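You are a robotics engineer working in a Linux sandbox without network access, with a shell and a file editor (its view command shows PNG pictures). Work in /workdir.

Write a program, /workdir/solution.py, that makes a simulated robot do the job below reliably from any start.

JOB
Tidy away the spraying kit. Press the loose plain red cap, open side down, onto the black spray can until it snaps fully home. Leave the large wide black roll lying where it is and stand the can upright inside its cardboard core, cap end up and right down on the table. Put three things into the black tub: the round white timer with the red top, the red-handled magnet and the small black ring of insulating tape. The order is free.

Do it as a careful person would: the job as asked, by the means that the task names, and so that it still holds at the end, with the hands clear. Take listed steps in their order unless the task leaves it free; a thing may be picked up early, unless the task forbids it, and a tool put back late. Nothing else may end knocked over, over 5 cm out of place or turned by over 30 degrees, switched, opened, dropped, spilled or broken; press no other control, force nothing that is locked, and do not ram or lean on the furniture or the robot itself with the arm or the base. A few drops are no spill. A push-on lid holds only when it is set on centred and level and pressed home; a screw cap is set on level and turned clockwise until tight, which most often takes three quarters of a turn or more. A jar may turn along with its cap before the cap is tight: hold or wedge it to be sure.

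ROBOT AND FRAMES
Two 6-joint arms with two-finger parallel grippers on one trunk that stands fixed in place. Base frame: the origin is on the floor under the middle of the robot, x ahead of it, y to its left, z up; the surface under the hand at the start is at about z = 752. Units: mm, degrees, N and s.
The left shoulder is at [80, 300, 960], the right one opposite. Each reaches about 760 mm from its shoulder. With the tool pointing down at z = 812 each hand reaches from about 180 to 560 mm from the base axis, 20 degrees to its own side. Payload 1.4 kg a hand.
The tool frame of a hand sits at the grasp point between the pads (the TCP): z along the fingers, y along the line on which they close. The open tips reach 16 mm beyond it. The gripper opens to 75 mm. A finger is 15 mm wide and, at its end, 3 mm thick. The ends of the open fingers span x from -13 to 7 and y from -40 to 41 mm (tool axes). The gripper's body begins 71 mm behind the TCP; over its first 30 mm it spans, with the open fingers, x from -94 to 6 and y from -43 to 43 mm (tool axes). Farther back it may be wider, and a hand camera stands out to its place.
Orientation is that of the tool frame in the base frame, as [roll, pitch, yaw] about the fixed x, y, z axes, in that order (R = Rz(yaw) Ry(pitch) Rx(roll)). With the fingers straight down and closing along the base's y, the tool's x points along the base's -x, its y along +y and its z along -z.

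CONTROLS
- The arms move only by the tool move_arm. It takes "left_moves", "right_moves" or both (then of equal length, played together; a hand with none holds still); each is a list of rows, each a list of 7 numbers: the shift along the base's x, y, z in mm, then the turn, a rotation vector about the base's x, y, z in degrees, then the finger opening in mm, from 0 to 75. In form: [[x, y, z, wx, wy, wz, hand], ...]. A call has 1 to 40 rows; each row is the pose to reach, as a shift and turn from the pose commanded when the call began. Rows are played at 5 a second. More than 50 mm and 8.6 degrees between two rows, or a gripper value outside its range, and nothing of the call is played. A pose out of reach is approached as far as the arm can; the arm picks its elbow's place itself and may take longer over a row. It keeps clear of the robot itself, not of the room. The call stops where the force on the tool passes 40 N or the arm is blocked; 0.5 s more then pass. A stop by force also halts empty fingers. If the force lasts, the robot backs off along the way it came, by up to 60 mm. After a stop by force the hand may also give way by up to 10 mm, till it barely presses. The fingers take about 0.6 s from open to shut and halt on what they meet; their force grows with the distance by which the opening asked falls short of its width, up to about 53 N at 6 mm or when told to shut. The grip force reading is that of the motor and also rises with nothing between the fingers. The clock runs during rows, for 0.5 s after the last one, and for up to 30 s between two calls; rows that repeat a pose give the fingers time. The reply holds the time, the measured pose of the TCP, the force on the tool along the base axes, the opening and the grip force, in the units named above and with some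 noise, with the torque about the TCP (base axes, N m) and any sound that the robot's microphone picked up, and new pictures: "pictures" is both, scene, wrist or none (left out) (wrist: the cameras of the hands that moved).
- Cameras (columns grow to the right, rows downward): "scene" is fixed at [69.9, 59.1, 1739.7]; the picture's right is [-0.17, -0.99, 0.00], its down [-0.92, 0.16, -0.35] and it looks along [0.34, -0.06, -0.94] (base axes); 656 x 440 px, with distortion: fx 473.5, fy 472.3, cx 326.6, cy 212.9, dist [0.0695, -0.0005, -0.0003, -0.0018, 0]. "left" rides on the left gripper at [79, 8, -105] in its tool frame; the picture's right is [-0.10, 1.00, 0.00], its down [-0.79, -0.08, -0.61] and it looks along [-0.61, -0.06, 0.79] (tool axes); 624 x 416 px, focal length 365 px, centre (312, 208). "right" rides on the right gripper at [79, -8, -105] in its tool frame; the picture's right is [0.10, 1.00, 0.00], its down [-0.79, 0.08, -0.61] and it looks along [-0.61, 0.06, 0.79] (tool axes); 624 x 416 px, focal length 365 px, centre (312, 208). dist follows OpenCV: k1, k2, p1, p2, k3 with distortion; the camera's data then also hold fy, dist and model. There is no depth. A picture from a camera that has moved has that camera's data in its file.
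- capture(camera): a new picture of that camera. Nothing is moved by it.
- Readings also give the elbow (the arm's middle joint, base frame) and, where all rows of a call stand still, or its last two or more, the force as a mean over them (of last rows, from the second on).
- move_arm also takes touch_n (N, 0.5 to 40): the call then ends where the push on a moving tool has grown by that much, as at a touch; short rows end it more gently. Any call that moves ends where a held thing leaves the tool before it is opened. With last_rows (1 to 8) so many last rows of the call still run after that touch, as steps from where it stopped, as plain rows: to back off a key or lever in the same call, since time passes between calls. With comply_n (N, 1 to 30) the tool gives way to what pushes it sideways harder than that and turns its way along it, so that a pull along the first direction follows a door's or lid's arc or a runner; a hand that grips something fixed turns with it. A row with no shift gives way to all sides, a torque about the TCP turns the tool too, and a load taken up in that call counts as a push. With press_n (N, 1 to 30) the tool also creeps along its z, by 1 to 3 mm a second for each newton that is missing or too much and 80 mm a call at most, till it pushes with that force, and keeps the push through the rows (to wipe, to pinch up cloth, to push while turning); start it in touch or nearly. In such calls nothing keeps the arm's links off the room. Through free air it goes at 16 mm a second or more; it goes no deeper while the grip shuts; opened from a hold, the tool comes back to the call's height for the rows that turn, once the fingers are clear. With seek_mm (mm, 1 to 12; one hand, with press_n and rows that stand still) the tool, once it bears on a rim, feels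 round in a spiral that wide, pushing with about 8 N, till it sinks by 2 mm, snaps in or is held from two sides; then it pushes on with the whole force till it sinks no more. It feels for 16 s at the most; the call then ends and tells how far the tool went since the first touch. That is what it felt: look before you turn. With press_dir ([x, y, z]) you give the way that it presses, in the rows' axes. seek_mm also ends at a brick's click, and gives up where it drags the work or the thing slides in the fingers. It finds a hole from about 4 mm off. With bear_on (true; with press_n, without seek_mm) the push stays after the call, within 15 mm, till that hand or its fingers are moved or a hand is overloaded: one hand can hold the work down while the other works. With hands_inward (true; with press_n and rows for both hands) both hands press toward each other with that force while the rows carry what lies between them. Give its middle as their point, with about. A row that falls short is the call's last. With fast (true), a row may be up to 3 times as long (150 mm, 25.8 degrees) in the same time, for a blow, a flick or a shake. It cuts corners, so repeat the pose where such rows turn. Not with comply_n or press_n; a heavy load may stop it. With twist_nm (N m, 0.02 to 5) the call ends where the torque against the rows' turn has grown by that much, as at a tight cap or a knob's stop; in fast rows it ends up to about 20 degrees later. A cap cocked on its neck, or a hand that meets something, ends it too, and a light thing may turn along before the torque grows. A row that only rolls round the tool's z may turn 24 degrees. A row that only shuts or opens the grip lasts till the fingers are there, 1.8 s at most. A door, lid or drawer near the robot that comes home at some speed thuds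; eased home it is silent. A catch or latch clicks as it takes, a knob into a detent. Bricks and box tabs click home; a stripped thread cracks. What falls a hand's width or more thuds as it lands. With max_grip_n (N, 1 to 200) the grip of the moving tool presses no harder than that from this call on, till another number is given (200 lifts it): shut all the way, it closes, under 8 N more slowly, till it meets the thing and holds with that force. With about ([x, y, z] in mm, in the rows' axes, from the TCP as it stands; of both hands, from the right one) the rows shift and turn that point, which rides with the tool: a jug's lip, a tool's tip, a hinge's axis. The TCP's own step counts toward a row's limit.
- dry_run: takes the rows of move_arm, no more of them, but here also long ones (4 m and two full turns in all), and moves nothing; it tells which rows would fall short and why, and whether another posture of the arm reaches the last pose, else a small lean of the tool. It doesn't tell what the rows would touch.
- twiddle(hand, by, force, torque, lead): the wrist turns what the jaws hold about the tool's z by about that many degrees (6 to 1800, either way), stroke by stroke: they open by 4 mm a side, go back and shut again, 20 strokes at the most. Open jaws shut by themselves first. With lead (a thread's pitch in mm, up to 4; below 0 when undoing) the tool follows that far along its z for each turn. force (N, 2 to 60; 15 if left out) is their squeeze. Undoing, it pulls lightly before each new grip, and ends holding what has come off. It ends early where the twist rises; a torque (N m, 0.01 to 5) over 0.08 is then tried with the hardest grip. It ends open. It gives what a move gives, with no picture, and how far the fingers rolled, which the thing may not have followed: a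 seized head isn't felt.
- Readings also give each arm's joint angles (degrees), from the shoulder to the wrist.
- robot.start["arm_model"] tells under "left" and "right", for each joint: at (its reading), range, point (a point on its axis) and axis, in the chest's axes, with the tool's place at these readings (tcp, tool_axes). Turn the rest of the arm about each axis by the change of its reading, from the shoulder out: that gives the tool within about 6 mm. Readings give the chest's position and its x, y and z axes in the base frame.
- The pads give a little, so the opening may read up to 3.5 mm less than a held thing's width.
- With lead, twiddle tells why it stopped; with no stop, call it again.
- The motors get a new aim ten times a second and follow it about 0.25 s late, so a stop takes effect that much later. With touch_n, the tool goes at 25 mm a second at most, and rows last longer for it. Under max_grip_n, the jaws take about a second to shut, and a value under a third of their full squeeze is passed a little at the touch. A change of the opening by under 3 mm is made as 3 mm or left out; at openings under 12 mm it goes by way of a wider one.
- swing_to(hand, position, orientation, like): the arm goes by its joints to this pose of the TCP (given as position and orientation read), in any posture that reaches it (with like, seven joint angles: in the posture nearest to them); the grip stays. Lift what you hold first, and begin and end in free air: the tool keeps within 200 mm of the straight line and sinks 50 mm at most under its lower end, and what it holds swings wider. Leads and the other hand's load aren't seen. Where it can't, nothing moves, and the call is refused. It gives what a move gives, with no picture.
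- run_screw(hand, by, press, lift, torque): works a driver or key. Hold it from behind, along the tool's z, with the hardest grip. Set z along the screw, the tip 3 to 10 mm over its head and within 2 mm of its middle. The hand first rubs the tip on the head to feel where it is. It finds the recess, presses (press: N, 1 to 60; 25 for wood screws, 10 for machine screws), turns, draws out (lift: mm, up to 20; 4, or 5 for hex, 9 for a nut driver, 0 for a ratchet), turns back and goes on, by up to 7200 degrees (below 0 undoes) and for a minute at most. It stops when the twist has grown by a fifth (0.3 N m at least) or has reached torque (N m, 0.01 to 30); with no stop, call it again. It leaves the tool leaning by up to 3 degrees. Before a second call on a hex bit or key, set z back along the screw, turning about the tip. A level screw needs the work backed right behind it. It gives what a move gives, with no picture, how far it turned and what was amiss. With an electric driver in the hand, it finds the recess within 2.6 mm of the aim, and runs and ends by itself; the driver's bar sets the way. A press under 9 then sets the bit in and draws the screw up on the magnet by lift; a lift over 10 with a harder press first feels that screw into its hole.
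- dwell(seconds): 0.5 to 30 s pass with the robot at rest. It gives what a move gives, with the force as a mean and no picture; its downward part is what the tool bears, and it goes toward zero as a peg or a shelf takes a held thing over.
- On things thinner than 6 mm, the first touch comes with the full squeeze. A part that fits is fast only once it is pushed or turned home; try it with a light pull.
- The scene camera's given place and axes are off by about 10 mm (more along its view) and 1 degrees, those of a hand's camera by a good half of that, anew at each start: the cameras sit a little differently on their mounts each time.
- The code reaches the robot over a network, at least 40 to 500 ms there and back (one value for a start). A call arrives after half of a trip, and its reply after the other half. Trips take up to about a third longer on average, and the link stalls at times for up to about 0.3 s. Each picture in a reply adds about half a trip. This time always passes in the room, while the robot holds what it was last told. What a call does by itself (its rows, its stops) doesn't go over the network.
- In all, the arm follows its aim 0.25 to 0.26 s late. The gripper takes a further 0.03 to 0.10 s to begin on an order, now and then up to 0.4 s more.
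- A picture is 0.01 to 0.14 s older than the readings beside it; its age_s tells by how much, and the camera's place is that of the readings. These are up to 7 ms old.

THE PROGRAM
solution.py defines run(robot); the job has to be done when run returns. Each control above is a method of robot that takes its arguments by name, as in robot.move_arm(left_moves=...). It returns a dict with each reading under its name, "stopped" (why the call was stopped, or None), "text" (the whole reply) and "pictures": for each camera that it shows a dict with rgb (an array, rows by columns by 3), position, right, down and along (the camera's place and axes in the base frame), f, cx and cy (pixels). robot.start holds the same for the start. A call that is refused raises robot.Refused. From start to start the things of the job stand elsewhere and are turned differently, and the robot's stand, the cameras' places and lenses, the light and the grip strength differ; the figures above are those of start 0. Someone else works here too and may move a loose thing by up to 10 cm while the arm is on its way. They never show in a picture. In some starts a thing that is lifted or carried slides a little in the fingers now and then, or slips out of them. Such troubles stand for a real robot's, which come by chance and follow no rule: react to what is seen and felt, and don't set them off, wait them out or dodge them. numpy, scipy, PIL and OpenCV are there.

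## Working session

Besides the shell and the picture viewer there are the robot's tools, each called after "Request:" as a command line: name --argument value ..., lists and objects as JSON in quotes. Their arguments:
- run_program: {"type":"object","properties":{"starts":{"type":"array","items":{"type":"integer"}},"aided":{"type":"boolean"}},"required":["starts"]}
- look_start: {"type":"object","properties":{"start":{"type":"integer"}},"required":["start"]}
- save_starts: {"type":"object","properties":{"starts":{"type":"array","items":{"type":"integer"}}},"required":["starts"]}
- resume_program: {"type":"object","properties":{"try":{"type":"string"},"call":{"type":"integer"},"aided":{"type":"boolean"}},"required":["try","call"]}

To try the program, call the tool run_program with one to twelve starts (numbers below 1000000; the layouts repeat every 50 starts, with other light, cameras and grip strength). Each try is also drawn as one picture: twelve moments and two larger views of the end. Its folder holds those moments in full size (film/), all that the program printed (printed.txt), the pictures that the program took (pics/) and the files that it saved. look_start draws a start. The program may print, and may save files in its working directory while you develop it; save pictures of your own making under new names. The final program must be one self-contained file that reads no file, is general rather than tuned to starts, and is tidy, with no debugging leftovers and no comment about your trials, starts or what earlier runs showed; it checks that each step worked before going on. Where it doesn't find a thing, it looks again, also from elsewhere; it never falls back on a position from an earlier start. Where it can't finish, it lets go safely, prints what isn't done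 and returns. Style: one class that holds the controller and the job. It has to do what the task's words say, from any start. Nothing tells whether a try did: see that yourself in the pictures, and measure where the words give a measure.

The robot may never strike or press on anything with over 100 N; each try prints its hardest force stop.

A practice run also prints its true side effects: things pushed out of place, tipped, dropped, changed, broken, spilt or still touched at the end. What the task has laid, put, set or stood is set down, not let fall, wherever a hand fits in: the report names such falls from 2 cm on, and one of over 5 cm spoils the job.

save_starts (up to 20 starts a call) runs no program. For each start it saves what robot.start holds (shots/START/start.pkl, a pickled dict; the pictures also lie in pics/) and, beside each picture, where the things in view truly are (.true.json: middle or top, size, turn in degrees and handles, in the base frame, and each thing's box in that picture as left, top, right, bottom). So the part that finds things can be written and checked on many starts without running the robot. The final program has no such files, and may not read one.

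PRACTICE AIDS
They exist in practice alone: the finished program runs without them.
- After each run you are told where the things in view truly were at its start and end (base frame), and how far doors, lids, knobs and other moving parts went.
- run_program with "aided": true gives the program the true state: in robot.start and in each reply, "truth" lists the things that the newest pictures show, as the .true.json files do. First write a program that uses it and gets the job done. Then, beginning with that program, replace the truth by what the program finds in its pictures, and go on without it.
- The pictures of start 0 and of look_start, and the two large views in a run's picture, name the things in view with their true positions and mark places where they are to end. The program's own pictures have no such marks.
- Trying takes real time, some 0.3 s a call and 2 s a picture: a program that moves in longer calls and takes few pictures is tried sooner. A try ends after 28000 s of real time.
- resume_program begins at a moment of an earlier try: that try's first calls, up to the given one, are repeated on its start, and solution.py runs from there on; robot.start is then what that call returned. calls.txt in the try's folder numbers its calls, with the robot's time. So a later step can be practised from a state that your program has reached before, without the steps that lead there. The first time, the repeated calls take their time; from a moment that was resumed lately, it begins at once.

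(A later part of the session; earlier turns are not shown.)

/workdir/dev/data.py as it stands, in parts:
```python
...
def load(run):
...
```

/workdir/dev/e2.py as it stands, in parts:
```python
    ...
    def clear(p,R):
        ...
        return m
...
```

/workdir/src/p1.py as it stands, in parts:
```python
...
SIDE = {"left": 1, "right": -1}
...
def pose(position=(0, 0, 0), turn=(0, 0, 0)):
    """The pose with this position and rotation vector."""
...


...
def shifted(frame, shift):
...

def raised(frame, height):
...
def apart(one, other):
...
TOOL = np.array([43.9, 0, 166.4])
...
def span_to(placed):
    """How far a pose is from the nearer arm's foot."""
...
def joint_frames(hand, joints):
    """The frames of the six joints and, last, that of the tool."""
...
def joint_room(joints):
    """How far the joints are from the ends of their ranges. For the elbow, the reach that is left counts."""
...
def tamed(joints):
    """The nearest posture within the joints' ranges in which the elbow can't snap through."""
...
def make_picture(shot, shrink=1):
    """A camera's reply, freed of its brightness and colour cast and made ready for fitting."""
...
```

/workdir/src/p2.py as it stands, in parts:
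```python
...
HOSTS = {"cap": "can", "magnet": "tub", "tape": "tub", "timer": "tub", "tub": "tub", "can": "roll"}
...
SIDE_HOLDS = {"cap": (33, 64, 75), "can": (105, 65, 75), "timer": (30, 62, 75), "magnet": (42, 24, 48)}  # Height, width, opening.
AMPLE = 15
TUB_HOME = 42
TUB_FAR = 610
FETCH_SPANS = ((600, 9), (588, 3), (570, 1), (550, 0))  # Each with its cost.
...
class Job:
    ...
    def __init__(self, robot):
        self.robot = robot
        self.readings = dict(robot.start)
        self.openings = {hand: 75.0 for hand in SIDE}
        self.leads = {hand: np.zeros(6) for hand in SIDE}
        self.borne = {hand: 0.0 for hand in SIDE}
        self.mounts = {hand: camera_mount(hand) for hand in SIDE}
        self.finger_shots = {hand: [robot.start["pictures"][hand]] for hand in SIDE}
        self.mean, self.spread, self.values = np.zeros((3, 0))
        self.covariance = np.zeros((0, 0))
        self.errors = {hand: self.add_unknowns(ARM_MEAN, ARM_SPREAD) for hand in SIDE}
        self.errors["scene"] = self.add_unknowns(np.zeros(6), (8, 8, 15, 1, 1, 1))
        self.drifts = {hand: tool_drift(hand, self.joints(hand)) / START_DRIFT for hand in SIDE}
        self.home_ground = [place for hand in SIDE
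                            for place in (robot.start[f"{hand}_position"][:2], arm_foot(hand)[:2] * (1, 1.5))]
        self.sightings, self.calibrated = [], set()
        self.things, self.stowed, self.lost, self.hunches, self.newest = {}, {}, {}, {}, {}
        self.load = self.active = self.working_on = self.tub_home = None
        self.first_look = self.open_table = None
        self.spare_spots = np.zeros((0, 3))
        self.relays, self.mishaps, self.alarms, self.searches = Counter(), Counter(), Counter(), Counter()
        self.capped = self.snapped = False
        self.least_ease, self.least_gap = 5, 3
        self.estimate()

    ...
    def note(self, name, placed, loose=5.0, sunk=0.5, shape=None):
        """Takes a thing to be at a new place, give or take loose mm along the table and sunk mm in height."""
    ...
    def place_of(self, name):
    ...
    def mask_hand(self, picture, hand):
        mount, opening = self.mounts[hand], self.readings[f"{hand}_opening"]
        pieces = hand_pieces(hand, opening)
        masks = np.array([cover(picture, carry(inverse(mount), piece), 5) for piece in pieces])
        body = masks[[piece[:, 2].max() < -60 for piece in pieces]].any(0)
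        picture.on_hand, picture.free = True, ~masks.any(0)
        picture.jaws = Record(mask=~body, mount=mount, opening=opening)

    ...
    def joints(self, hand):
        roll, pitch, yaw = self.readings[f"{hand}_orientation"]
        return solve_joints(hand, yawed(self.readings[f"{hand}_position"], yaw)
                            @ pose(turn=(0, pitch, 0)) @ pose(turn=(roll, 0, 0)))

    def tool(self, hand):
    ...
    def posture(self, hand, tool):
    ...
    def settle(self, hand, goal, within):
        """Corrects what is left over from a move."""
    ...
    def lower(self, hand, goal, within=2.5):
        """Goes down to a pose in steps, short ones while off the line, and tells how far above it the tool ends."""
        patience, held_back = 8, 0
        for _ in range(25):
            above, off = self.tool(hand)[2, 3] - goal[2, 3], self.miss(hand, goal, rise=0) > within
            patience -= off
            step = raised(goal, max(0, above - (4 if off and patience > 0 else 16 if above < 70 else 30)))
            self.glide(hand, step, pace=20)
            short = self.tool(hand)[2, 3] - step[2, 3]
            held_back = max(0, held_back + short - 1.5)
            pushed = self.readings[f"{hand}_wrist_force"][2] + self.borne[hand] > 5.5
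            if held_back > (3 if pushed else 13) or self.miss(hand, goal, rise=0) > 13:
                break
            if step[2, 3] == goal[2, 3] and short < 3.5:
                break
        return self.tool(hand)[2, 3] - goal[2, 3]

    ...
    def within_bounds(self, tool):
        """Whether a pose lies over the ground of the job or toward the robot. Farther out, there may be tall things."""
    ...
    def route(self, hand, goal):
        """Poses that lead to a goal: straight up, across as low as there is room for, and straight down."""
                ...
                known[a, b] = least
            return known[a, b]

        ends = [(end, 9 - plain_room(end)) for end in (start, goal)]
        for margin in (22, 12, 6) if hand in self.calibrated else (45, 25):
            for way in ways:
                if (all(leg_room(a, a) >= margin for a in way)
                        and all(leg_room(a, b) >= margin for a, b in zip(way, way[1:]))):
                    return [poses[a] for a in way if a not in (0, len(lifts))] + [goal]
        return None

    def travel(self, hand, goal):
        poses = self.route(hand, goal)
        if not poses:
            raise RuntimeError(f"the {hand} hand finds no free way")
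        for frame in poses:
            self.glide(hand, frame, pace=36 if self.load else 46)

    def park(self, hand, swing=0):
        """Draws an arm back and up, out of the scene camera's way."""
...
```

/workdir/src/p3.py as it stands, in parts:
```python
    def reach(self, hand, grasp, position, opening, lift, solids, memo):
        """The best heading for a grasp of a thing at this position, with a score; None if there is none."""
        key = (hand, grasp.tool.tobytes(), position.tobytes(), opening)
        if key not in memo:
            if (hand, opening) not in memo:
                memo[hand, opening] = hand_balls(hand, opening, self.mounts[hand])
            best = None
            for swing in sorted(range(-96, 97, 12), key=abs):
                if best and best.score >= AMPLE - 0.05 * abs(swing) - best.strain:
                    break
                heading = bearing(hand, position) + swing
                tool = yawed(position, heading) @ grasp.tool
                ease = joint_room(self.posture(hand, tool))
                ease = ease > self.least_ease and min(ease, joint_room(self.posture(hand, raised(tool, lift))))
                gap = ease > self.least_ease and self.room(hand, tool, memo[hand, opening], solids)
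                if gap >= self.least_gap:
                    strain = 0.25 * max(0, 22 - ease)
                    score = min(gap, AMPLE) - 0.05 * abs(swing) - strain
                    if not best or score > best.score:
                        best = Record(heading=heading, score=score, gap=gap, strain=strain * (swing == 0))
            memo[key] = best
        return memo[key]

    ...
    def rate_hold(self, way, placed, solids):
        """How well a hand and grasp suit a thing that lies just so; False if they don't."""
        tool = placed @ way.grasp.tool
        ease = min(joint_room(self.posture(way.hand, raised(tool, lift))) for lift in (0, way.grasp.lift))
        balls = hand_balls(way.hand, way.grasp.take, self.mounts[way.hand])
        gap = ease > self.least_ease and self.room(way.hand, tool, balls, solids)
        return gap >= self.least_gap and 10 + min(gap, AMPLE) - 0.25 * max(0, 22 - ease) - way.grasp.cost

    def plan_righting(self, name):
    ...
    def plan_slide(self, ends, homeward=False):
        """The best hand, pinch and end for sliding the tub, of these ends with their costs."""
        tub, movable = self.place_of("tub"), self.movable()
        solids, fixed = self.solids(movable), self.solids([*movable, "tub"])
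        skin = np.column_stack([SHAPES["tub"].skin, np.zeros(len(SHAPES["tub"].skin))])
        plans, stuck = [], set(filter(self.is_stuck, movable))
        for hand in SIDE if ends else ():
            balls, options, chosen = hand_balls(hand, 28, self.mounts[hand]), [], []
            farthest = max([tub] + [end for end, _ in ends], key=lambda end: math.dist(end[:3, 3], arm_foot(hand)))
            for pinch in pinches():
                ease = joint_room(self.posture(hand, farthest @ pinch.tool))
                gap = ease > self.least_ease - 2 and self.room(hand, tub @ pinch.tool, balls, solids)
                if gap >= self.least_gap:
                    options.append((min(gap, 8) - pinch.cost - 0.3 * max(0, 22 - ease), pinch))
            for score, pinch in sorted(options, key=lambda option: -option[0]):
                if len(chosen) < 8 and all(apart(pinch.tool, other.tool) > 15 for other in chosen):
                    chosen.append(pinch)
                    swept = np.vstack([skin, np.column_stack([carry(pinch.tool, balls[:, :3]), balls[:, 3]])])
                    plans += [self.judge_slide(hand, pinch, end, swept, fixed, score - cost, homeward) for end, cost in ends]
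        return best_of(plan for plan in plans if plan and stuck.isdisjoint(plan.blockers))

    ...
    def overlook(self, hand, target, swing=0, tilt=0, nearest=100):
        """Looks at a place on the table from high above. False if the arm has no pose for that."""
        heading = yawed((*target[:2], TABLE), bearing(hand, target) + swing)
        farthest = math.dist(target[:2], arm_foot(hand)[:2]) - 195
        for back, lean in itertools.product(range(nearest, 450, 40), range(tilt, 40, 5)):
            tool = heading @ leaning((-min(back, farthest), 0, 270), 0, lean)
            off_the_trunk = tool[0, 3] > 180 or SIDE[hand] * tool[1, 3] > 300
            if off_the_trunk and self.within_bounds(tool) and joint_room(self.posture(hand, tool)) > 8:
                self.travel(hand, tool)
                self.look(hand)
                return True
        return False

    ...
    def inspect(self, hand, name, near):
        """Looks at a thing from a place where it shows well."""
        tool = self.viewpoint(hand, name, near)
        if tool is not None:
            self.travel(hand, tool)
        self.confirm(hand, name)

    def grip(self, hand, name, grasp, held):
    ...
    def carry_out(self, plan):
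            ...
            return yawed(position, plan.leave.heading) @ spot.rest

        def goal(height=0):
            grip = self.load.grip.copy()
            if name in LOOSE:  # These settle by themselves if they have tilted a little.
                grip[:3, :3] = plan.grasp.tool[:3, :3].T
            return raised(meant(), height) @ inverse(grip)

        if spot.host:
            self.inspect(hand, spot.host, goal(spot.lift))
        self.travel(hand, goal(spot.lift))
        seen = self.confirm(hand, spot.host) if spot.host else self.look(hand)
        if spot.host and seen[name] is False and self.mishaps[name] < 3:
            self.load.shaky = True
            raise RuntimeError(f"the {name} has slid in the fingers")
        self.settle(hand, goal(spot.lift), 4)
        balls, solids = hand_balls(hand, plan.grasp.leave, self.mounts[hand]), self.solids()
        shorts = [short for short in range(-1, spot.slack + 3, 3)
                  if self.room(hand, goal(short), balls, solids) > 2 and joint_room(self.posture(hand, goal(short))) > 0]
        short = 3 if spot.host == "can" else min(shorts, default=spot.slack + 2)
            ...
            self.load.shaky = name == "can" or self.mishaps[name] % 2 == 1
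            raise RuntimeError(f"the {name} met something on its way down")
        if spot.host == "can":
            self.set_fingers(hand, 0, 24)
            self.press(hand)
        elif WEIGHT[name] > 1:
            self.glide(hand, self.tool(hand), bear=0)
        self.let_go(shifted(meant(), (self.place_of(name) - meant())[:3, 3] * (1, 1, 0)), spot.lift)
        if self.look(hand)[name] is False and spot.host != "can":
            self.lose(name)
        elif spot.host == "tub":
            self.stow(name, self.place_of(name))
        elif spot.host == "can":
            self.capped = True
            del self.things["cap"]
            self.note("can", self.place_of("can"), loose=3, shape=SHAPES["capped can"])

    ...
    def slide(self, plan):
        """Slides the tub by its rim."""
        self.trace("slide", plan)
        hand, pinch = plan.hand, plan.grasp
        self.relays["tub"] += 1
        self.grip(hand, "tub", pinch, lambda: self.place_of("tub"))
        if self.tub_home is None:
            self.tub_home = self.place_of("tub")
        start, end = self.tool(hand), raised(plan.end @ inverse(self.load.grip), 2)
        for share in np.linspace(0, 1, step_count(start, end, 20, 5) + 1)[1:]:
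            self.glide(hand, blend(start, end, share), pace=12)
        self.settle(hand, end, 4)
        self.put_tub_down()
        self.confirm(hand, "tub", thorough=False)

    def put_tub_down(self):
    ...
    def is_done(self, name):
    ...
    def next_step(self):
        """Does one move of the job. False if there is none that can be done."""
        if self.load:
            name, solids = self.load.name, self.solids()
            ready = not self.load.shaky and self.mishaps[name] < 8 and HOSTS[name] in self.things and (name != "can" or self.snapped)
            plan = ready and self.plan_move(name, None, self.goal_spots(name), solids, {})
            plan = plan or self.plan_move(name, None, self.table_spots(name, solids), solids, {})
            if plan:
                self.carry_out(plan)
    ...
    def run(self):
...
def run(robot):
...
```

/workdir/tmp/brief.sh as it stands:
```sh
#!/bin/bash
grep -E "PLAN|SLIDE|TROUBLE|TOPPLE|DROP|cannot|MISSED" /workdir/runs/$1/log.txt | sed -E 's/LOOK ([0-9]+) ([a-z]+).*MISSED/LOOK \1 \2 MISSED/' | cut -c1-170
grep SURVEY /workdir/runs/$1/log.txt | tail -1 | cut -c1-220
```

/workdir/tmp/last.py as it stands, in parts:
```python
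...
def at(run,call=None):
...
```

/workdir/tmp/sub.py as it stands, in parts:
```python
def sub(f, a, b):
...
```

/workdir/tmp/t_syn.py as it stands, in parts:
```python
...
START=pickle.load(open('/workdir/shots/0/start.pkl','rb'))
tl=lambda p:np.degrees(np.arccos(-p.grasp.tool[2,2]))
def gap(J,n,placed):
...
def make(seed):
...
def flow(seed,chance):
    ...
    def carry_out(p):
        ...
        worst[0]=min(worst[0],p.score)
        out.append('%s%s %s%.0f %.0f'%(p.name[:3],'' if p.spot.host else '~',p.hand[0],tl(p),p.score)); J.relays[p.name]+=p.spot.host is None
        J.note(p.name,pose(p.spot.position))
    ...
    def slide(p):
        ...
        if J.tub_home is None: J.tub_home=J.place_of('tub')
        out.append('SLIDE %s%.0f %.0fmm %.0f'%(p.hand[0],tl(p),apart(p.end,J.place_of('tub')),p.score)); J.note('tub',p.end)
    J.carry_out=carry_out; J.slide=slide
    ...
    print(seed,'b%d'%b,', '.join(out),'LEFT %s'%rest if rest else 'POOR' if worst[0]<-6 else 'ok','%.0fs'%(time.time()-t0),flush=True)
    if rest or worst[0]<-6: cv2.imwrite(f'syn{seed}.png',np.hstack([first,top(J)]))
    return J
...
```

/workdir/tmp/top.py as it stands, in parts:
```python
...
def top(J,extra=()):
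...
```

```bash
cd /workdir && sed -n 1,330p src/p1.py
```

```text
"""Tidy away the spraying kit.

The things are found by fitting their outlines to the pictures. The same fits tell how far the
cameras and hands are from where the robot reads them. Each move is planned against a model of the
hands and the things, and is checked in a new picture afterwards.

Units are mm, degrees and N. A pose is a 4 x 4 matrix, and a thing's origin is the middle of its foot.
"""

import contextlib
import itertools
import math
from collections import Counter
from types import SimpleNamespace as Record

import cv2
import numpy as np

TABLE = 750.0
SIDE = {"left": 1, "right": -1}


# ---------------------------------------------------------------------------------------- poses

def pose(position=(0, 0, 0), turn=(0, 0, 0)):
    """The pose with this position and rotation vector."""
    result = np.eye(4)
    result[:3, :3] = cv2.Rodrigues(np.radians(np.asarray(turn, float)))[0]
    result[:3, 3] = position
    return result


def nudge(six):
    return pose(six[:3], six[3:])


def parts(frame):
    """Position and rotation vector of a pose: the reverse of nudge."""
    return np.concatenate([frame[:3, 3], np.degrees(cv2.Rodrigues(frame[:3, :3])[0][:, 0])])


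def inverse(frame):
    result = np.eye(4)
    result[:3, :3] = frame[:3, :3].T
    result[:3, 3] = -frame[:3, 3] @ frame[:3, :3]
    return result


def carry(frame, points):
    return points @ frame[:3, :3].T + frame[:3, 3]


def shifted(frame, shift):
    result = frame.copy()
    result[:3, 3] += shift
    return result


def raised(frame, height):
    return shifted(frame, (0, 0, height))


def yawed(position, yaw):
    return pose(position, (0, 0, yaw))


def yaw_of(frame):
    """The heading of a pose, read from its y axis."""
    return math.degrees(math.atan2(-frame[0, 1], frame[1, 1]))


def leaning(position, heading, tilt):
    """A tool pose whose fingers close level and lean from straight down toward the heading."""
    return yawed(position, heading) @ pose(turn=(0, 180 - tilt, 0))


def apart(one, other):
    return float(np.linalg.norm(one[:3, 3] - other[:3, 3]))


def adjoint(frame):
    """Turns a nudge in the axes of frame into the same nudge in its parent's axes."""
    rotation = frame[:3, :3]
    lever = np.cross(frame[:3, 3], rotation.T).T * math.pi / 180
    return np.block([[rotation, lever], [np.zeros((3, 3)), rotation]])


def tidy_pose(position, axes):
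    """The pose nearest to three rounded axes."""
    left, _, right = np.linalg.svd(np.array(axes, float).T)
    result = pose(position)
    result[:3, :3] = left @ right
    return result


# ----------------------------------------------------------------------------------------- arms

LINKS = np.array([(60, 0, 960), (20, 0, 0), (0, 0, 264), (-60, 0, 245), (0, 0, 74), (0, 0, 0)], float)
REST = np.array([0, 0, 0, 0, 90, 0])
TOOL = np.array([43.9, 0, 166.4])
JOINT_LOW = np.array([-148, -88, 14, -88, 2, -118])
JOINT_HIGH = np.array([173, 118, 175, 88, 178, 118])
JOINT_STIFFNESS = np.array([80, 80, 80, 10, 10, 10]) * 1000  # N mm per radian

# What lies between an arm's readings and the truth: joint offsets, sag of joints 2 to 5 for each
# 100 mm of overhang, a nudge of the arm's foot and a shift of the tool.
ARM_MEAN = np.array([0, 0, 0, 0, 0, 0, 0.05, 0, 0.3, 0.3, 0, 0, 0, 0, -0.8, 0, 0, 0, 0])
ARM_SPREAD = np.array([0.8, 0.6, 0.6, 3, 3, 3, 0.15, 0.15, 0.3, 0.3, 10, 10, 10, 0.3, 0.4, 0.1, 1.5, 1.5, 1.5])
START_DRIFT = 3  # In the start pose, they leave the tool about this near to where it is read.


def joint_axes(hand):
    side = SIDE[hand]
    return np.array([(0, 0, -side), (0, 1, 0), (0, 1, 0), (0, 1, 0), (-side, 0, 0), (0, 0, -side)], float)


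def arm_foot(hand):
    return np.array([60, 300.0 * SIDE[hand], 960])


def stand_gap(points):
    """How far points are from the plate that the arms stand on, and from the arms' feet."""
    x, y, z = points[:, 0], np.abs(points[:, 1]), points[:, 2]
    beyond = np.maximum([(x - 162, y - 434, z - 862), (np.hypot(x - 60, y - 300) - 68, 0 * y, z - 1010)], 0)
    return np.linalg.norm(beyond, axis=1).min(0)


def behind_stand(points, eye):
    """Which points the stand's plate hides from an eye above it."""
    shares = (np.arange(792, 860, 16)[:, None] - points[:, 2]) / np.maximum(eye[2] - points[:, 2], 1)
    gaps = stand_gap((points + shares[..., None] * (eye - points)).reshape(-1, 3)).reshape(shares.shape)
    return ((0 < shares) & (shares < 1) & (gaps < 2)).any(0)


def bearing(hand, point):
    """The heading from an arm's foot to a point."""
    x, y = point[:2] - arm_foot(hand)[:2]
    return math.degrees(math.atan2(y, x))


def span_to(placed):
    """How far a pose is from the nearer arm's foot."""
    return min(math.dist(placed[:2, 3], arm_foot(hand)[:2]) for hand in SIDE)


def joint_frames(hand, joints):
    """The frames of the six joints and, last, that of the tool."""
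    frames = [pose((0, 300 * SIDE[hand], 0))]
    for link, axis, angle in zip(LINKS, joint_axes(hand), joints - REST):
        frames.append(frames[-1] @ pose(link, axis * angle))
    return frames[1:] + [frames[-1] @ pose(TOOL)]


def solve_joints(hand, tool):
    """The joint angles for a tool pose, elbow up. Out of reach, the elbow gets a value below its range."""
    side = SIDE[hand]
    x, y, z = tool[:3, 3] - tool[:3, :3] @ TOOL - arm_foot(hand)
    swing = math.atan2(y, x)
    cos, sin = math.cos(swing), math.sin(swing)
    ahead, across, up = np.array([(cos, sin, 0), (-sin, cos, 0), (0, 0, 1)]) @ tool[:3, :3]
    pitch = math.atan2(ahead[2], up[2]) % math.tau
    sway, roll = math.asin(max(-1, min(1, -across[2]))), math.atan2(across[0], across[1])
    out, height = math.hypot(x, y) - 20 - 74 * math.sin(pitch), z - 74 * math.cos(pitch)
    upper, fore = 264, math.hypot(60, 245)
    cosine = (out ** 2 + height ** 2 - upper ** 2 - fore ** 2) / (2 * upper * fore)
    bend = math.acos(max(-1, cosine)) if cosine <= 1 else 1 - cosine
    shoulder = math.atan2(out, height) - math.atan2(fore * math.sin(bend), upper + fore * math.cos(bend))
    elbow = bend + math.atan2(60, 245)
    return np.degrees([-side * swing, shoulder, elbow, pitch - shoulder - elbow,
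                       math.pi / 2 - side * sway, -side * roll])


def joint_room(joints):
    """How far the joints are from the ends of their ranges. For the elbow, the reach that is left counts."""
    rooms = np.minimum(joints - JOINT_LOW, JOINT_HIGH - joints)
    bend = joints[2] - JOINT_LOW[2]
    rooms[2] = min(rooms[2], bend * abs(bend) / 51 - 7)
    return float(rooms.min())


def tamed(joints):
    """The nearest posture within the joints' ranges in which the elbow can't snap through."""
    lack = max(0, 29 - joints[2])
    return np.clip(joints + lack * np.array([0, -0.49, 1, -0.51, 0, 0]), JOINT_LOW + 1, JOINT_HIGH - 1)


def overhangs(joints):
    """How far the arm's weight hangs out from joints 2 to 5, in units of 100 mm."""
    _, shoulder, elbow, wrist, sway, _ = np.radians(joints)
    pitch = shoulder + elbow + wrist
    hand_out = (74 + 70 * math.sin(sway)) * math.sin(pitch)
    fore_out = hand_out + 245 * math.sin(shoulder + elbow) - 60 * math.cos(shoulder + elbow)
    return np.array([fore_out + 264 * math.sin(shoulder), fore_out, hand_out, -70 * math.cos(sway) * math.cos(pitch)]) / 100


def joint_errors(joints, errors):
    """Offset and sag of each joint in this posture."""
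    return errors[:6] + np.concatenate([[0], errors[6:10] * overhangs(joints), [0]])


def joint_stick(joints):
    """How far friction holds each joint back from its aim."""
    return np.array([0.22, *np.maximum(0.15 * overhangs(joints)[:2], 0.3), 0.27, 0.25, 0.25])


def joint_give(hand, joints):
    """How far each joint's aim has to be ahead for the tool to bear one newton."""
    *frames, tool = joint_frames(hand, joints)
    levers = [np.cross(frame[:3, :3] @ axis, (tool - frame)[:3, 3])[2] for frame, axis in zip(frames, joint_axes(hand))]
    return np.degrees(levers / JOINT_STIFFNESS)


def foot_error(hand, errors):
    return pose(arm_foot(hand)) @ nudge(errors[10:16]) @ pose(-arm_foot(hand))


def true_tool(hand, joints, errors):
    """Where the tool is when the joints read these angles."""
    tool = joint_frames(hand, joints + joint_errors(joints, errors))[-1]
    return foot_error(hand, errors) @ tool @ pose(errors[16:])


def tool_drift(hand, joints):
    """How far each of an arm's errors shifts the tool in this posture."""
    exact = joint_frames(hand, joints)[-1]
    return np.column_stack([(true_tool(hand, joints, step) - exact)[:3, 3] * 50 for step in np.eye(len(ARM_MEAN)) / 50])


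def read_joints(hand, tool, errors):
    """What the joints read when the tool is at this pose."""
    joints = solve_joints(hand, inverse(foot_error(hand, errors)) @ tool @ pose(-errors[16:]))
    return joints - joint_errors(joints - errors[:6], errors)


# --------------------------------------------------------------------------------------- shapes

# An edge is known by what lies on its inner side. A faint one helps a fit, but need not show.
RED, DARK, LIGHT, WHITE, ANY, FAINT, NONE = range(7)


def make_shape(profile, core=(0, 0), gap=3.0):
    """A profile of (radius, height, outline up to the next point, ring edge) swept round a rectangle."""
    table = np.array(profile, float)
    corners = table[:, :2]
    radius, height = corners.max(0)
    solid = np.zeros((680, 240), np.uint8)
    closed = corners if corners[-1, 1] == 0 else np.vstack([corners, (0, 0)])
    cv2.fillPoly(solid, [np.round((closed + (0, 60)) * 2).astype(np.int32)], 1)
    shadow = np.maximum.accumulate(solid[::-1])[::-1]

    def distances(mask):
        outside, inside = (cv2.distanceTransform(m, cv2.DIST_L2, cv2.DIST_MASK_PRECISE) for m in (1 - mask, mask))
        return (outside - inside) / 2

    count = 4 * max(4, round(math.pi * radius / 2 / gap))
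    angles = (np.arange(count) + 0.5) * math.tau / count
    normals = np.column_stack([np.cos(angles), np.sin(angles)])
    centres = np.sign(normals) * core
    for axis, sign in itertools.product((0, 1), (-1, 1)):
        normal, along = np.eye(2)[axis] * sign, np.eye(2)[1 - axis]
        steps = np.linspace(-1, 1, int(2 * core[1 - axis] / gap))[:, None]
        centres = np.vstack([centres, (normal + steps * along) * core])
        normals = np.vstack([normals, normal + 0 * steps])
    shape = Record(corners=corners, outlines=table[:, 2].astype(int), rings=table[:, 3].astype(int),
                   core=np.array(core, float), gap=gap, radius=radius, height=height, arc=count,
                   centres=centres, normals=normals, solid=distances(solid), shadow=distances(shadow),
                   reach=radius + math.hypot(*core))
    levels = np.linspace(0, height, int(height / 16) + 2)
    widths = [(solid[int(2 * level) + 120 - (level > 0)].nonzero()[0].max()) / 2 for level in levels]
    shape.skin = np.vstack([ring_points(shape, width, level)[::3] for width, level in zip(widths, levels)])
    return shape


def ring_points(shape, radius, height):
    return np.column_stack([shape.centres + shape.normals * radius, np.full(len(shape.normals), height)])


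def distance(shape, field, points):
    """Signed distance from points, in the shape's axes, to its solid or to its shadow from above."""
    x = np.maximum(np.abs(points[..., 0]) - shape.core[0], 0)
    y = np.maximum(np.abs(points[..., 1]) - shape.core[1], 0)
    column = np.minimum(2 * np.sqrt(x * x + y * y), field.shape[1] - 1)
    row = np.clip(2 * points[..., 2] + 120, 0, field.shape[0] - 1)
    return field[row.astype(int), column.astype(int)]


def hides(shape, points, eye):
    """Which points the shape hides from the eye."""
    rays = eye - points
    lengths = np.linalg.norm(rays, axis=1, keepdims=True)
    rays = rays / lengths
    span = math.hypot(shape.height / 2, shape.reach)
    nearest = (((0, 0, shape.height / 2) - points) * rays).sum(1, keepdims=True)
    first, last = np.maximum(nearest - span, 0.8), np.minimum(nearest + span, lengths)
    steps = first + np.maximum(last - first, 0) * np.linspace(0, 1, 70) ** 1.5
    return (distance(shape, shape.solid, points[:, None] + rays[:, None] * steps[..., None]) < -1.1).any(1)


def make_edges(groups):
    """Joins groups of (points, tangents, inward directions, kind)."""
    groups = [(p, np.broadcast_to(t, p.shape), np.broadcast_to(i, p.shape), np.full(len(p), k))
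              for p, t, i, k in groups if k != NONE]
    return Record(**dict(zip(("points", "tangents", "inward", "kinds"), map(np.concatenate, zip(*groups)))))


def some_edges(edges, chosen):
    return Record(**{key: values[chosen] for key, values in vars(edges).items()})


def shape_edges(shape, eye):
    """The outline and the ring edges that a shape shows to an eye."""
    spans = np.diff(shape.corners, axis=0)
    lengths = np.linalg.norm(spans, axis=1)
    slopes = spans / lengths[:, None]
    eye_out = ((eye[:2] - shape.centres) * shape.normals).sum(1)
    facing = [rise * (eye_out - r) - run * (eye[2] - z) for (r, z), (run, rise) in zip(shape.corners, slopes)]
    nowhere = np.zeros(len(eye_out), bool)
    fronts = [nowhere] + [f > 0 for f in facing] + [nowhere]
    normals = np.column_stack([shape.normals, 0 * eye_out])
    tangents, up = np.cross((0, 0, 1), normals), np.array([0, 0, 1])
    groups = []
    for i, (r, z) in enumerate(shape.corners):
        if r == 0:
            continue
        thinned = np.arange(len(normals)) % (1 if shape.core.any() else max(1, int(0.7 * shape.radius / r))) == 0
        before, after, onward = fronts[i], fronts[i + 1], slopes[i % len(slopes)]
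        for chosen, kind, (run, rise) in ((before & ~after, shape.outlines[i - 1], -slopes[i - 1]),
                                          (after & ~before, shape.outlines[i], onward),
                                          (before & after, shape.rings[i], onward)):
            chosen = chosen & thinned
```

```bash
cd /workdir/tmp && cat top.py t_span.py | head -80; cp -r ../src ../src_023
```

```text
import sys; sys.path.insert(0,'/workdir/tmp')
from t_plan import *
from mont import mont
def state(s):
    r=Fake(); r.start=pickle.load(open(f'/workdir/shots/{s}/start.pkl','rb')); J=Debug(r); vars(J).update(pickle.load(open(f'/workdir/tmp/states/{s}.pkl','rb'))); return J
COL={'tub':(0,0,0),'roll':(90,90,90),'cap':(0,0,255),'timer':(0,140,255),'tape':(200,0,0),'can':(0,150,0),'magnet':(255,0,255)}
def px(p): return np.round(np.stack([(520-np.asarray(p)[...,1])*0.35,(950-np.asarray(p)[...,0])*0.35],-1)).astype(np.int32)
def top(J,extra=()):
    u,v=np.meshgrid(np.arange(364),np.arange(322)); P=np.stack([950-v/0.35,520-u/0.35,0*u],-1).reshape(-1,3)
    g=J.clutter_gap(P).reshape(322,364); im=np.where(g[...,None]<3,np.uint8([190,170,150]),np.uint8([255,255,255])).astype(np.uint8).copy()
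    for p in J.spare_spots: im[tuple(px(p)[::-1].clip(0,321))]=(0,200,0)
    for h in SIDE:
        for r in (8,610): cv2.circle(im,tuple(px(arm_foot(h)).tolist()),int(r*0.35),(200,200,0),1)
    for n,t in J.things.items():
        pts=carry(J.place_of(n),ring_points(t.shape,t.shape.radius,0)); cv2.polylines(im,[cv2.convexHull(px(pts))],True,COL[n],2)
    for pts,c in extra:
        for p in px(pts): cv2.circle(im,tuple(p.tolist()),0,c,1)
    return im
if __name__=='__main__':
    S=eval(sys.argv[1]); mont([top(state(s)) for s in S],'/workdir/tmp/m.png',4,1,[str(s) for s in S])
import sys; sys.path.insert(0,'/workdir/tmp')
from top import *
def load(s):
    r=Fake(); r.start=pickle.load(open(f'/workdir/shots/{s}/start.pkl','rb')); J=Debug(r); st=pickle.load(open(f'/workdir/tmp/states/{s}.pkl','rb'))
    for k in ('mean','spread','values','covariance','things','open_table','spare_spots','calibrated'): setattr(J,k,st[k])
    return J
tl=lambda p:np.degrees(np.arccos(-p.grasp.tool[2,2]))
if __name__=='__main__':
  for s in eval(sys.argv[1]):
    J=load(s); span=min(math.dist(J.place_of("tub")[:2, 3], arm_foot(hand)[:2]) for hand in SIDE); out=[]
    if span<650:
        for end in (-1,1):
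            J.stowed["magnet"] = Record(shape=SHAPES["magnet"], base=pose((42 * end, 0, TUB_FLOOR)))
            ring = J.plan_move("tape", None, J.goal_spots("tape"), J.solids(LOOSE), {}); del J.stowed['magnet']
            out.append('%s%.0f g%.0f %.1f'%(ring.hand[0],tl(ring),ring.leave.gap,ring.score) if ring else 'none')
        m=J.plan('magnet'); f=J.plan_fetch() if span>540 else None
        out.append('mag %.1f'%m.score if m else 'mag none'); out.append('fetch %.0fmm %.1f %s'%(apart(f.end,J.place_of('tub')),f.score,f.blockers) if f else '-')
    print(s,'span %.0f'%span,out,flush=True)
```

```bash
cd /workdir/tmp && cat > t_route.py <<'E'
"""Kinematic flow with the real handling and routes, on made-up layouts. usage: t_route.py seeds [move chance]"""
import sys,io,contextlib; sys.path.insert(0,'/workdir/tmp')
from t_syn import *
from scipy.spatial.transform import Rotation
class Sim(Debug):
    def put(s,hand,joints):
        f=joint_frames(hand,joints)[-1]
        s.readings[hand+'_position']=f[:3,3]; s.readings[hand+'_orientation']=Rotation.from_matrix(f[:3,:3]).as_euler('xyz',degrees=True)
    def glide(s,hand,goal,pace=30,bear=None):
        s.active=hand; s.readings[hand+'_wrist_force']=[0,0,0]
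        if bear is not None: s.borne[hand]=bear
        start=s.tool(hand); s.path+=apart(start,goal)
        s.put(hand,tamed(s.posture(hand,shifted(goal,s.rng.normal(size=3)*0.7))))
        m=apart(s.tool(hand),goal)
        if m>8: s.out.append('SHORT%.0f'%m)
    def set_fingers(s,hand,opening,force=200):
        s.openings[hand]=opening; s.readings[hand+'_opening']=opening or s.width
    def look(s,source):
        s.sightings.append((Record(source=source),None,None))
        return {n:True for n in s.things}
    def survey(s):
        for hand in SIDE: s.park(hand)
    def press(s,hand): s.snapped=True
    def grip(s,hand,name,grasp,held):
        s.width=grasp.width; super().grip(hand,name,grasp,held)
    def confirm(s,hand,name,thorough=True):
        if s.left and name!='tub' and name!='roll' and not s.load and s.rng.random()<s.chance:
            for _ in range(100):
                a=s.rng.random()*math.tau; d=s.rng.uniform(45,100); placed=shifted(s.place_of(name),(d*math.cos(a),d*math.sin(a),0)); g,c=gap(s,name,placed)
                if g>10 and c>5 and span_to(placed)<max(690,span_to(s.place_of(name))):
                    s.note(name,placed); s.left-=1; raise RuntimeError('moved '+name)
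        return s.look(hand)
    def trace(s,kind,*a):
        if kind=='plan':
            p=a[0]; s.worst=min(s.worst,p.score); s.out.append('%s%s %s%.0f %.0f'%(p.name[:3],'' if p.spot.host else '~',p.hand[0],tl(p),p.score))
        elif kind=='slide':
            p=a[0]; s.out.append('SLIDE %s%.0f %.0fmm %.0f'%(p.hand[0],tl(p),apart(p.end,s.place_of('tub')),p.score))
        elif kind=='TROUBLE':
            import traceback
            s.out.append('!'+str(a[0]).replace('the ','').replace(' hand finds no free way',' NOWAY')+('@'+'/'.join(f.name for f in traceback.extract_tb(a[0].__traceback__)[2:-1]) if 'way' in str(a[0]) else ''))
        elif kind=='note': s.out.append(a[0])
def sim(seed,chance):
    J,b,rng=make(seed); J.__class__=Sim; del J.trace; J.rng=rng; J.out=[]; J.left=1; J.chance=chance/2; J.worst=99; J.path=0; J.calibrated=set()
    J.robot.Refused=KeyError
    for hand in SIDE:
        picture=make_picture(START['pictures'][hand]); J.newest[hand]=picture,None
    return J,b
def flow(seed,chance):
    J,b=sim(seed,chance); t0=time.time(); first=top(J)
    with contextlib.redirect_stdout(io.StringIO()): J.run()
    rest=[n for n in HOSTS if not J.is_done(n)]
    print(seed,'b%d'%b,', '.join(J.out),'LEFT %s'%rest if rest else 'POOR' if J.worst<-6 else 'ok','%.0fs'%(time.time()-t0),flush=True)
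    if rest or J.worst<-6: cv2.imwrite(f'syn{seed}.png',np.hstack([first,top(J)]))
    return J
if __name__=='__main__':
    for seed in eval(sys.argv[1]): flow(seed,float(sys.argv[2]))
E
export OPENBLAS_NUM_THREADS=1; (timeout 560 python t_route.py "range(0,100,2)" 0.15 > r0.txt 2>&1 &) ; timeout 560 python t_route.py "range(1,100,2)" 0.15 > r1.txt 2>&1; cat r0.txt r1.txt | cut -c1-330
```

```text
0 b34 cap l35 8, tim~ l55 -4, SLIDE l70 232mm -15, mag~ r40 6, mag l35 10, tap l25 6, tim r50 0, SLIDE l70 222mm -0, can r35 14, !moved can, can r45 14 ok 80s
2 b33 cap l30 9, SLIDE l41 82mm -4, mag~ r20 7, !moved magnet, mag~ r30 4, mag l35 10, tap l30 6, tim l45 8, SLIDE l41 71mm 3, can r65 12 ok 70s
4 b29 cap r15 13, mag r35 6, tap~ l20 0, tap r35 3, tim~ l40 7, tim r40 10, can r20 15 ok 55s
6 b17 cap l20 12, mag l40 5, tap l35 4, !moved tape, tap l35 4, tim~ l60 5, tim l40 7, can r55 13 ok 54s
8 b28 cap r15 13, mag r10 10, tap r20 6, tim r20 10, can r20 14, !moved can, can r20 15 ok 27s
10 b31 cap l20 11, SLIDE l41 87mm -1, mag r35 9, tap r30 6, tim~ l20 9, tim r30 12, SLIDE l36 79mm 3, can r65 12 ok 61s
12 b24 cap r15 13, mag r30 6, tap r40 3, tim l60 5, can r45 14 ok 42s
14 b6 cap r25 11, SLIDE r31 23mm 2, mag r40 6, tap r35 5, tim~ l45 8, tim r40 11, can r65 12 ok 59s
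16 b21 cap l25 11, mag r55 3, tap l30 3, tim l35 6, can r25 15 ok 49s
1 b18 cap r20 12, SLIDE r36 25mm 2, mag r30 7, tap r40 3, tim l40 12, can r30 14 ok 42s
3 b32 cap r25 11, SLIDE l65 254mm -13, mag r35 7, tap r25 5, tim~ l50 8, tim r30 11, SLIDE l65 243mm -3, can r50 13 ok 70s
5 b26 cap r20 12, SLIDE l46 114mm -2, mag r40 7, tap~ l20 2, tap r30 5, tim~ l35 7, tim r30 10, SLIDE l41 105mm 3, can r45 14 ok 88s
7 b37 cap l20 12, mag l55 -1, tap l35 2, !moved tape, tap l35 2, tim l40 5, can r25 15 ok 51s
9 b16 cap l15 12, mag r35 2, tap l35 2, tim l40 12, can r20 15, !moved can, can r30 14 ok 47s
11 b5 cap r15 8, !moved cap, cap r15 8, mag r20 12, tap r25 7, tim r50 6, can r20 10 ok 37s
13 b35 cap l15 13, SLIDE r31 110mm -1, mag r30 11, tap l25 7, !moved tape, tap l20 5, tim l25 12, SLIDE r21 99mm 4, can r20 15 ok 82s
15 b37 cap l15 13, SLIDE l50 163mm -5, mag l30 11, !moved magnet, mag l45 11, tap l25 7, tim l40 8, SLIDE l46 155mm 3, can r65 12 ok 59s
```

```bash
cd /workdir && cat tmp/sub.py && cat > tmp/e1.py <<'E'
import sys; sys.path.insert(0,'/workdir/tmp')
from sub import *
P2,P3='/workdir/src/p2.py','/workdir/src/p3.py'
sub(P2,'''        self.sightings, self.calibrated = [], set()
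''','''        self.sightings, self.dead_ends, self.calibrated = [], [], set()
''')
sub(P2,'''    def travel(self, hand, goal):
        poses = self.route(hand, goal)
        if not poses:
            raise RuntimeError(f"the {hand} hand finds no free way")
        for frame in poses:
            self.glide(hand, frame, pace=36 if self.load else 46)
''','''    def venture(self, hand, goal):
        """Goes to a pose if there is a free way to it, and tells whether there is."""
        poses = self.route(hand, goal)
        for frame in poses:
            self.glide(hand, frame, pace=36 if self.load else 46)
        return bool(poses)

    def travel(self, hand, goal):
        if not self.venture(hand, goal):
            self.dead_ends.append((hand, goal @ WRIST))
            raise RuntimeError(f"the {hand} hand finds no free way")

    def dead_end_cost(self, hand, tool):
        """What counts against a pose for being like those to which no way was found."""
        return sum(max(0, 20 - apart(tool @ WRIST, wrist) / 6) for other, wrist in self.dead_ends if other == hand)
''')
sub(P2,'''                    return [poses[a] for a in way if a not in (0, len(lifts))] + [goal]
        return None
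''','''                    return [poses[a] for a in way if a not in (0, len(lifts))] + [goal]
        return []
''')
sub(P2,'''AMPLE = 15
''','''AMPLE = 15
WRIST = pose(-TOOL)
''')
sub(P3,'''                    score = min(gap, AMPLE) - 0.05 * abs(swing) - strain
''','''                    score = min(gap, AMPLE) - 0.05 * abs(swing) - strain - self.dead_end_cost(hand, raised(tool, lift))
''')
sub(P3,'''        return gap >= self.least_gap and 10 + min(gap, AMPLE) - 0.25 * max(0, 22 - ease) - way.grasp.cost
''','''        cost = way.grasp.cost + 0.25 * max(0, 22 - ease) + self.dead_end_cost(way.hand, raised(tool, way.grasp.lift))
        return gap >= self.least_gap and 10 + min(gap, AMPLE) - cost
''')
sub(P3,'''                    options.append((min(gap, 8) - pinch.cost - 0.3 * max(0, 22 - ease), pinch))
''','''                    cost = pinch.cost + self.dead_end_cost(hand, raised(tub @ pinch.tool, pinch.lift))
                    options.append((min(gap, 8) - cost - 0.3 * max(0, 22 - ease), pinch))
''')
sub(P3,'''            if off_the_trunk and self.within_bounds(tool) and joint_room(self.posture(hand, tool)) > 8:
                self.travel(hand, tool)
                self.look(hand)
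''','''            fitting = off_the_trunk and self.within_bounds(tool) and joint_room(self.posture(hand, tool)) > 8
            if fitting and self.venture(hand, tool):
                self.look(hand)
''')
sub(P3,'''        if tool is not None:
            self.travel(hand, tool)
        self.confirm(hand, name)
''','''        if tool is not None:
            self.venture(hand, tool)
        self.confirm(hand, name)
''')
sub(P3,'''            ready = not self.load.shaky and self.mishaps[name] < 8 and HOSTS[name] in self.things and (name != "can" or self.snapped)
''','''            ready = (not self.load.shaky and self.mishaps[name] < 8 and len(self.dead_ends) < 2
                     and HOSTS[name] in self.things and (name != "can" or self.snapped))
''')
sub(P3,'''        if self.look(hand)[name] is False and spot.host != "can":
''','''        if spot.host:
            self.dead_ends.clear()
        if self.look(hand)[name] is False and spot.host != "can":
''')
sub(P3,'''        self.settle(hand, end, 4)
        self.put_tub_down()
''','''        self.settle(hand, end, 4)
        self.put_tub_down()
        self.dead_ends.clear()
''')
E
python tmp/e1.py && ./build.sh src/dbg.py && cd tmp && cat > d117.py <<'E'
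from last import *
import t_route
for call in (60,96):
    J=at('023_start117',call); J.log=open(os.devnull,'w'); J.dead_ends=[]
    J.__class__=t_route.Sim; J.rng=np.random.default_rng(0); J.out=[]; J.left=0; J.chance=0; J.worst=99; J.path=0; J.robot.Refused=KeyError
    for hand in SIDE: J.newest.setdefault(hand,(make_picture(t_route.START['pictures'][hand]),None))
    t=time.time(); J.run(); print(', '.join(J.out),time.time()-t)
E
OPENBLAS_NUM_THREADS=1 python d117.py
```

```text
def sub(f, a, b):
    f='/workdir/src/'+f; s=open(f).read(); assert s.count(a)==1, (f,a,s.count(a)); open(f,'w').write(s.replace(a,b))
def between(f, a, b, new):
    f='/workdir/src/'+f; s=open(f).read(); i=s.index(a); j=s.index(b,i+1); open(f,'w').write(s[:i]+new+s[j:])Traceback (most recent call last):
  File "/workdir/tmp/e1.py", line 4, in <module>
    sub(P2,'''        self.sightings, self.calibrated = [], set()
    ~~~^^^^^^^^^^^^^^^^^^^^^^^^^^^^^^^^^^^^^^^^^^^^^^^^^^^^^^^^^^
    ''','''        self.sightings, self.dead_ends, self.calibrated = [], [], set()
    ^^^^^^^^^^^^^^^^^^^^^^^^^^^^^^^^^^^^^^^^^^^^^^^^^^^^^^^^^^^^^^^^^^^^^^^^^^^^^^
    ''')
    ^^^^
  File "/workdir/tmp/sub.py", line 2, in sub
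    f='/workdir/src/'+f; s=open(f).read(); assert s.count(a)==1, (f,a,s.count(a)); open(f,'w').write(s.replace(a,b))
                           ~~~~^^^
FileNotFoundError: [Errno 2] No such file or directory: '/workdir/src//workdir/src/p2.py'
python3.13: can't open file '/workdir/d117.py': [Errno 2] No such file or directory
```

```bash
cd /workdir && sed -i "s#^P2,P3=.*#P2,P3='p2.py','p3.py'#" tmp/e1.py && python tmp/e1.py && ./build.sh src/dbg.py && cd tmp && cat > d117.py <<'E'
from last import *
import t_route
for call in (60,96):
    J=at('023_start117',call); J.log=open(os.devnull,'w'); J.dead_ends=[]
    J.__class__=t_route.Sim; J.rng=np.random.default_rng(0); J.out=[]; J.left=0; J.chance=0; J.worst=99; J.path=0; J.robot.Refused=KeyError
    for hand in SIDE: J.newest.setdefault(hand,(make_picture(t_route.START['pictures'][hand]),None))
    t=time.time(); J.run(); print(', '.join(J.out),time.time()-t)
E
OPENBLAS_NUM_THREADS=1 python d117.py
```

```text
not done: []
mag~ r20 -4, mag l55 -1, tap l35 2, tim l40 6, can r50 13 57.042863845825195
the left hand finds no free way; looking again
not done: []
mag l50 -1, !left NOWAY@carry_out/take/grip/grip, mag~ r25 -7, mag l50 -1, tap l35 2, tim l40 6, can r50 13 61.17750573158264
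```

```bash
cd /workdir/tmp && export OPENBLAS_NUM_THREADS=1; nohup python t_route.py "range(200,320,2)" 0.15 > r0.txt 2>&1 &
cd /workdir/tmp && export OPENBLAS_NUM_THREADS=1; nohup python t_route.py "range(201,320,2)" 0.15 > r1.txt 2>&1 &
cd /workdir; tmp/brief.sh 023_start118; tmp/brief.sh 023_start119
```

```text
 18.9 PLAN cap right tilt 15 at [ 3.  0. 33.] w 64 from [420.  64. 750.] hd 45 gap 42 -> can [  0.   0. 147.] hd 33 gap 13 rest [0. 0. 0.] score 12.4
 98.4 SLIDE left tilt 36 at [-65.6  60.   86.5] from [699.4  11.6] to [561.4  73.9] score -3.2
157.8 PLAN magnet right tilt 40 at [-1.7  0.  62. ] w 24 from [ 498. -354.  750.] hd 5 gap 16 -> tub [-40.  -8.   3.] hd 26 gap 13 rest [0. 0. 0.] score 8.2
228.1 PLAN tape left tilt 30 at [ -5.  -23.5  21.9] w 14 from [313. 189. 750.] hd 72 gap 18 -> tub [24.  0.  3.] hd -11 gap 8 rest [0. 0. 0.] score 6.2
243.3 LOOK 26 left MISSED tape
243.3 TROUBLE the tape is no longer where it was
252.4 LOOK 27 scene MISSED tape
252.4 PLAN tape left tilt 30 at [ -5.  -23.5  21.9] w 14 from [329.  91. 750.] hd -98 gap 15 -> tub [24.  0.  3.] hd -11 gap 8 rest [0. 0. 0.] score 6.3
282.6 TROUBLE the tape has slipped from the fingers
295.2 PLAN tape left tilt 30 at [ -5.  -23.5  21.9] w 14 from [324.  90. 750.] hd -110 gap 18 -> tub [24.  0.  3.] hd -11 gap 8 rest [0. 0. 0.] score 6.3
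316.2 LOOK 31 left MISSED tape MOVED roll [-2.3 -9.2 -0.4]
316.2 TROUBLE the tape is no longer where it was
328.6 PLAN tape left tilt 30 at [ -5.  -23.5  21.9] w 14 from [323.  90. 750.] hd -111 gap 18 -> tub [24.  0.  3.] hd -11 gap 8 rest [0. 0. 0.] score 6.3
349.5 LOOK 33 left MISSED tape MOVED roll [ 0.1 -2.4 -0.3]
349.5 TROUBLE the tape is no longer where it was
361.5 PLAN tape left tilt 30 at [ -5.  -23.5  21.9] w 14 from [323.  90. 750.] hd -111 gap 18 -> tub [24.  0.  3.] hd -11 gap 8 rest [0. 0. 0.] score 6.3
383.3 LOOK 35 left MISSED tape
395.5 LOOK 37 left MISSED tape
402.1 LOOK 38 left MISSED tape
438.4 PLAN timer left tilt 35 at [-0.3  0.  48. ] w 62 from [483. 189. 750.] hd -15 gap 22 -> tub [26. -3. 22.] hd -35 gap 14 rest [0. 0. 0.] score 11.5
483.1 SLIDE left tilt 36 at [-65.6  60.   86.5] from [561.5  69.2] to [691.2  17.1] score 3.4
524.9 PLAN can right tilt 20 at [ -1.    0.  153.3] w 65 from [ 354. -111.  751.] hd 33 gap 103 -> roll [0. 0. 0.] hd 9 gap 88 rest [0. 0. 0.] score 15.0
571.3 SURVEY {'tub': [688, 19, 750], 'roll': [463, -234, 750], 'can': [464, -234, 750]} real 1000 cpu 127 s, call 286
 19.5 PLAN cap left tilt 15 at [ 3.  0. 33.] w 64 from [473. 123. 750.] hd -23 gap 51 -> None [455.  60. 750.] hd -31 gap 50 rest [0. 0. 0.] score 9.3
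 60.7 PLAN cap right tilt 20 at [ 3.  0. 33.] w 64 from [454.  60. 750.] hd 42 gap 34 -> can [  0.   0. 147.] hd 30 gap 13 rest [0. 0. 0.] score 11.4
109.2 SLIDE left tilt 41 at [87.5 32.2 86.1] from [691.6  81.3] to [565.9  84.2] score -2.4
155.0 PLAN magnet right tilt 20 at [ 3.  0. 52.] w 24 from [ 515. -108.  750.] hd 23 gap 16 -> None [440.  75. 750.] hd 45 gap 25 rest [0. 0. 0.] score 7.8
209.6 PLAN magnet left tilt 35 at [-0.3  0.  52. ] w 24 from [441.  77. 750.] hd -30 gap 28 -> tub [-40.  -8.   3.] hd -26 gap 12 rest [0. 0. 0.] score 10.2
263.3 PLAN tape left tilt 30 at [ -5.  -23.5  21.9] w 14 from [509. 239. 750.] hd -32 gap 17 -> tub [24.  0.  3.] hd -8 gap 8 rest [0. 0. 0.] score 6.4
309.8 PLAN timer left tilt 35 at [-0.3  0.  48. ] w 62 from [599. 230. 750.] hd -55 gap 17 -> tub [23. -4. 23.] hd -44 gap 14 rest [0. 0. 0.] score 10.3
320.1 LOOK 46 left MISSED timer
320.1 TROUBLE the timer is no longer where it was
327.8 LOOK 47 scene MISSED timer
327.8 PLAN timer left tilt 30 at [ 1.2  0.  48. ] w 62 from [546. 283. 750.] hd -2 gap 26 -> tub [23. -4. 23.] hd -44 gap 14 rest [0. 0. 0.] score 10.8
371.9 SLIDE left tilt 36 at [87.5 32.2 86.5] from [578.5  85.3] to [675.7  82.1] score 3.4
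408.0 PLAN can right tilt 55 at [ -5.7   0.  146. ] w 65 from [426. -93. 751.] hd 30 gap 65 -> roll [0. 0. 0.] hd 18 gap 80 rest [0. 0. 0.] score 12.9
448.9 TROUBLE the can met something on its way down
457.7 PLAN can right tilt 55 at [ -5.7   0.  146. ] w 65 -> None [455. -15. 750.] hd 36 gap 70 rest [0. 0. 0.] score 11.4
476.0 PLAN can right tilt 55 at [ -5.7   0.  146. ] w 65 from [461. -12. 750.] hd 36 gap 72 -> roll [0. 0. 0.] hd 18 gap 80 rest [0. 0. 0.] score 12.9
531.3 SURVEY {'tub': [676, 82, 750], 'roll': [660, -109, 750], 'can': [661, -112, 750]} real 982 cpu 71 s, call 351
```

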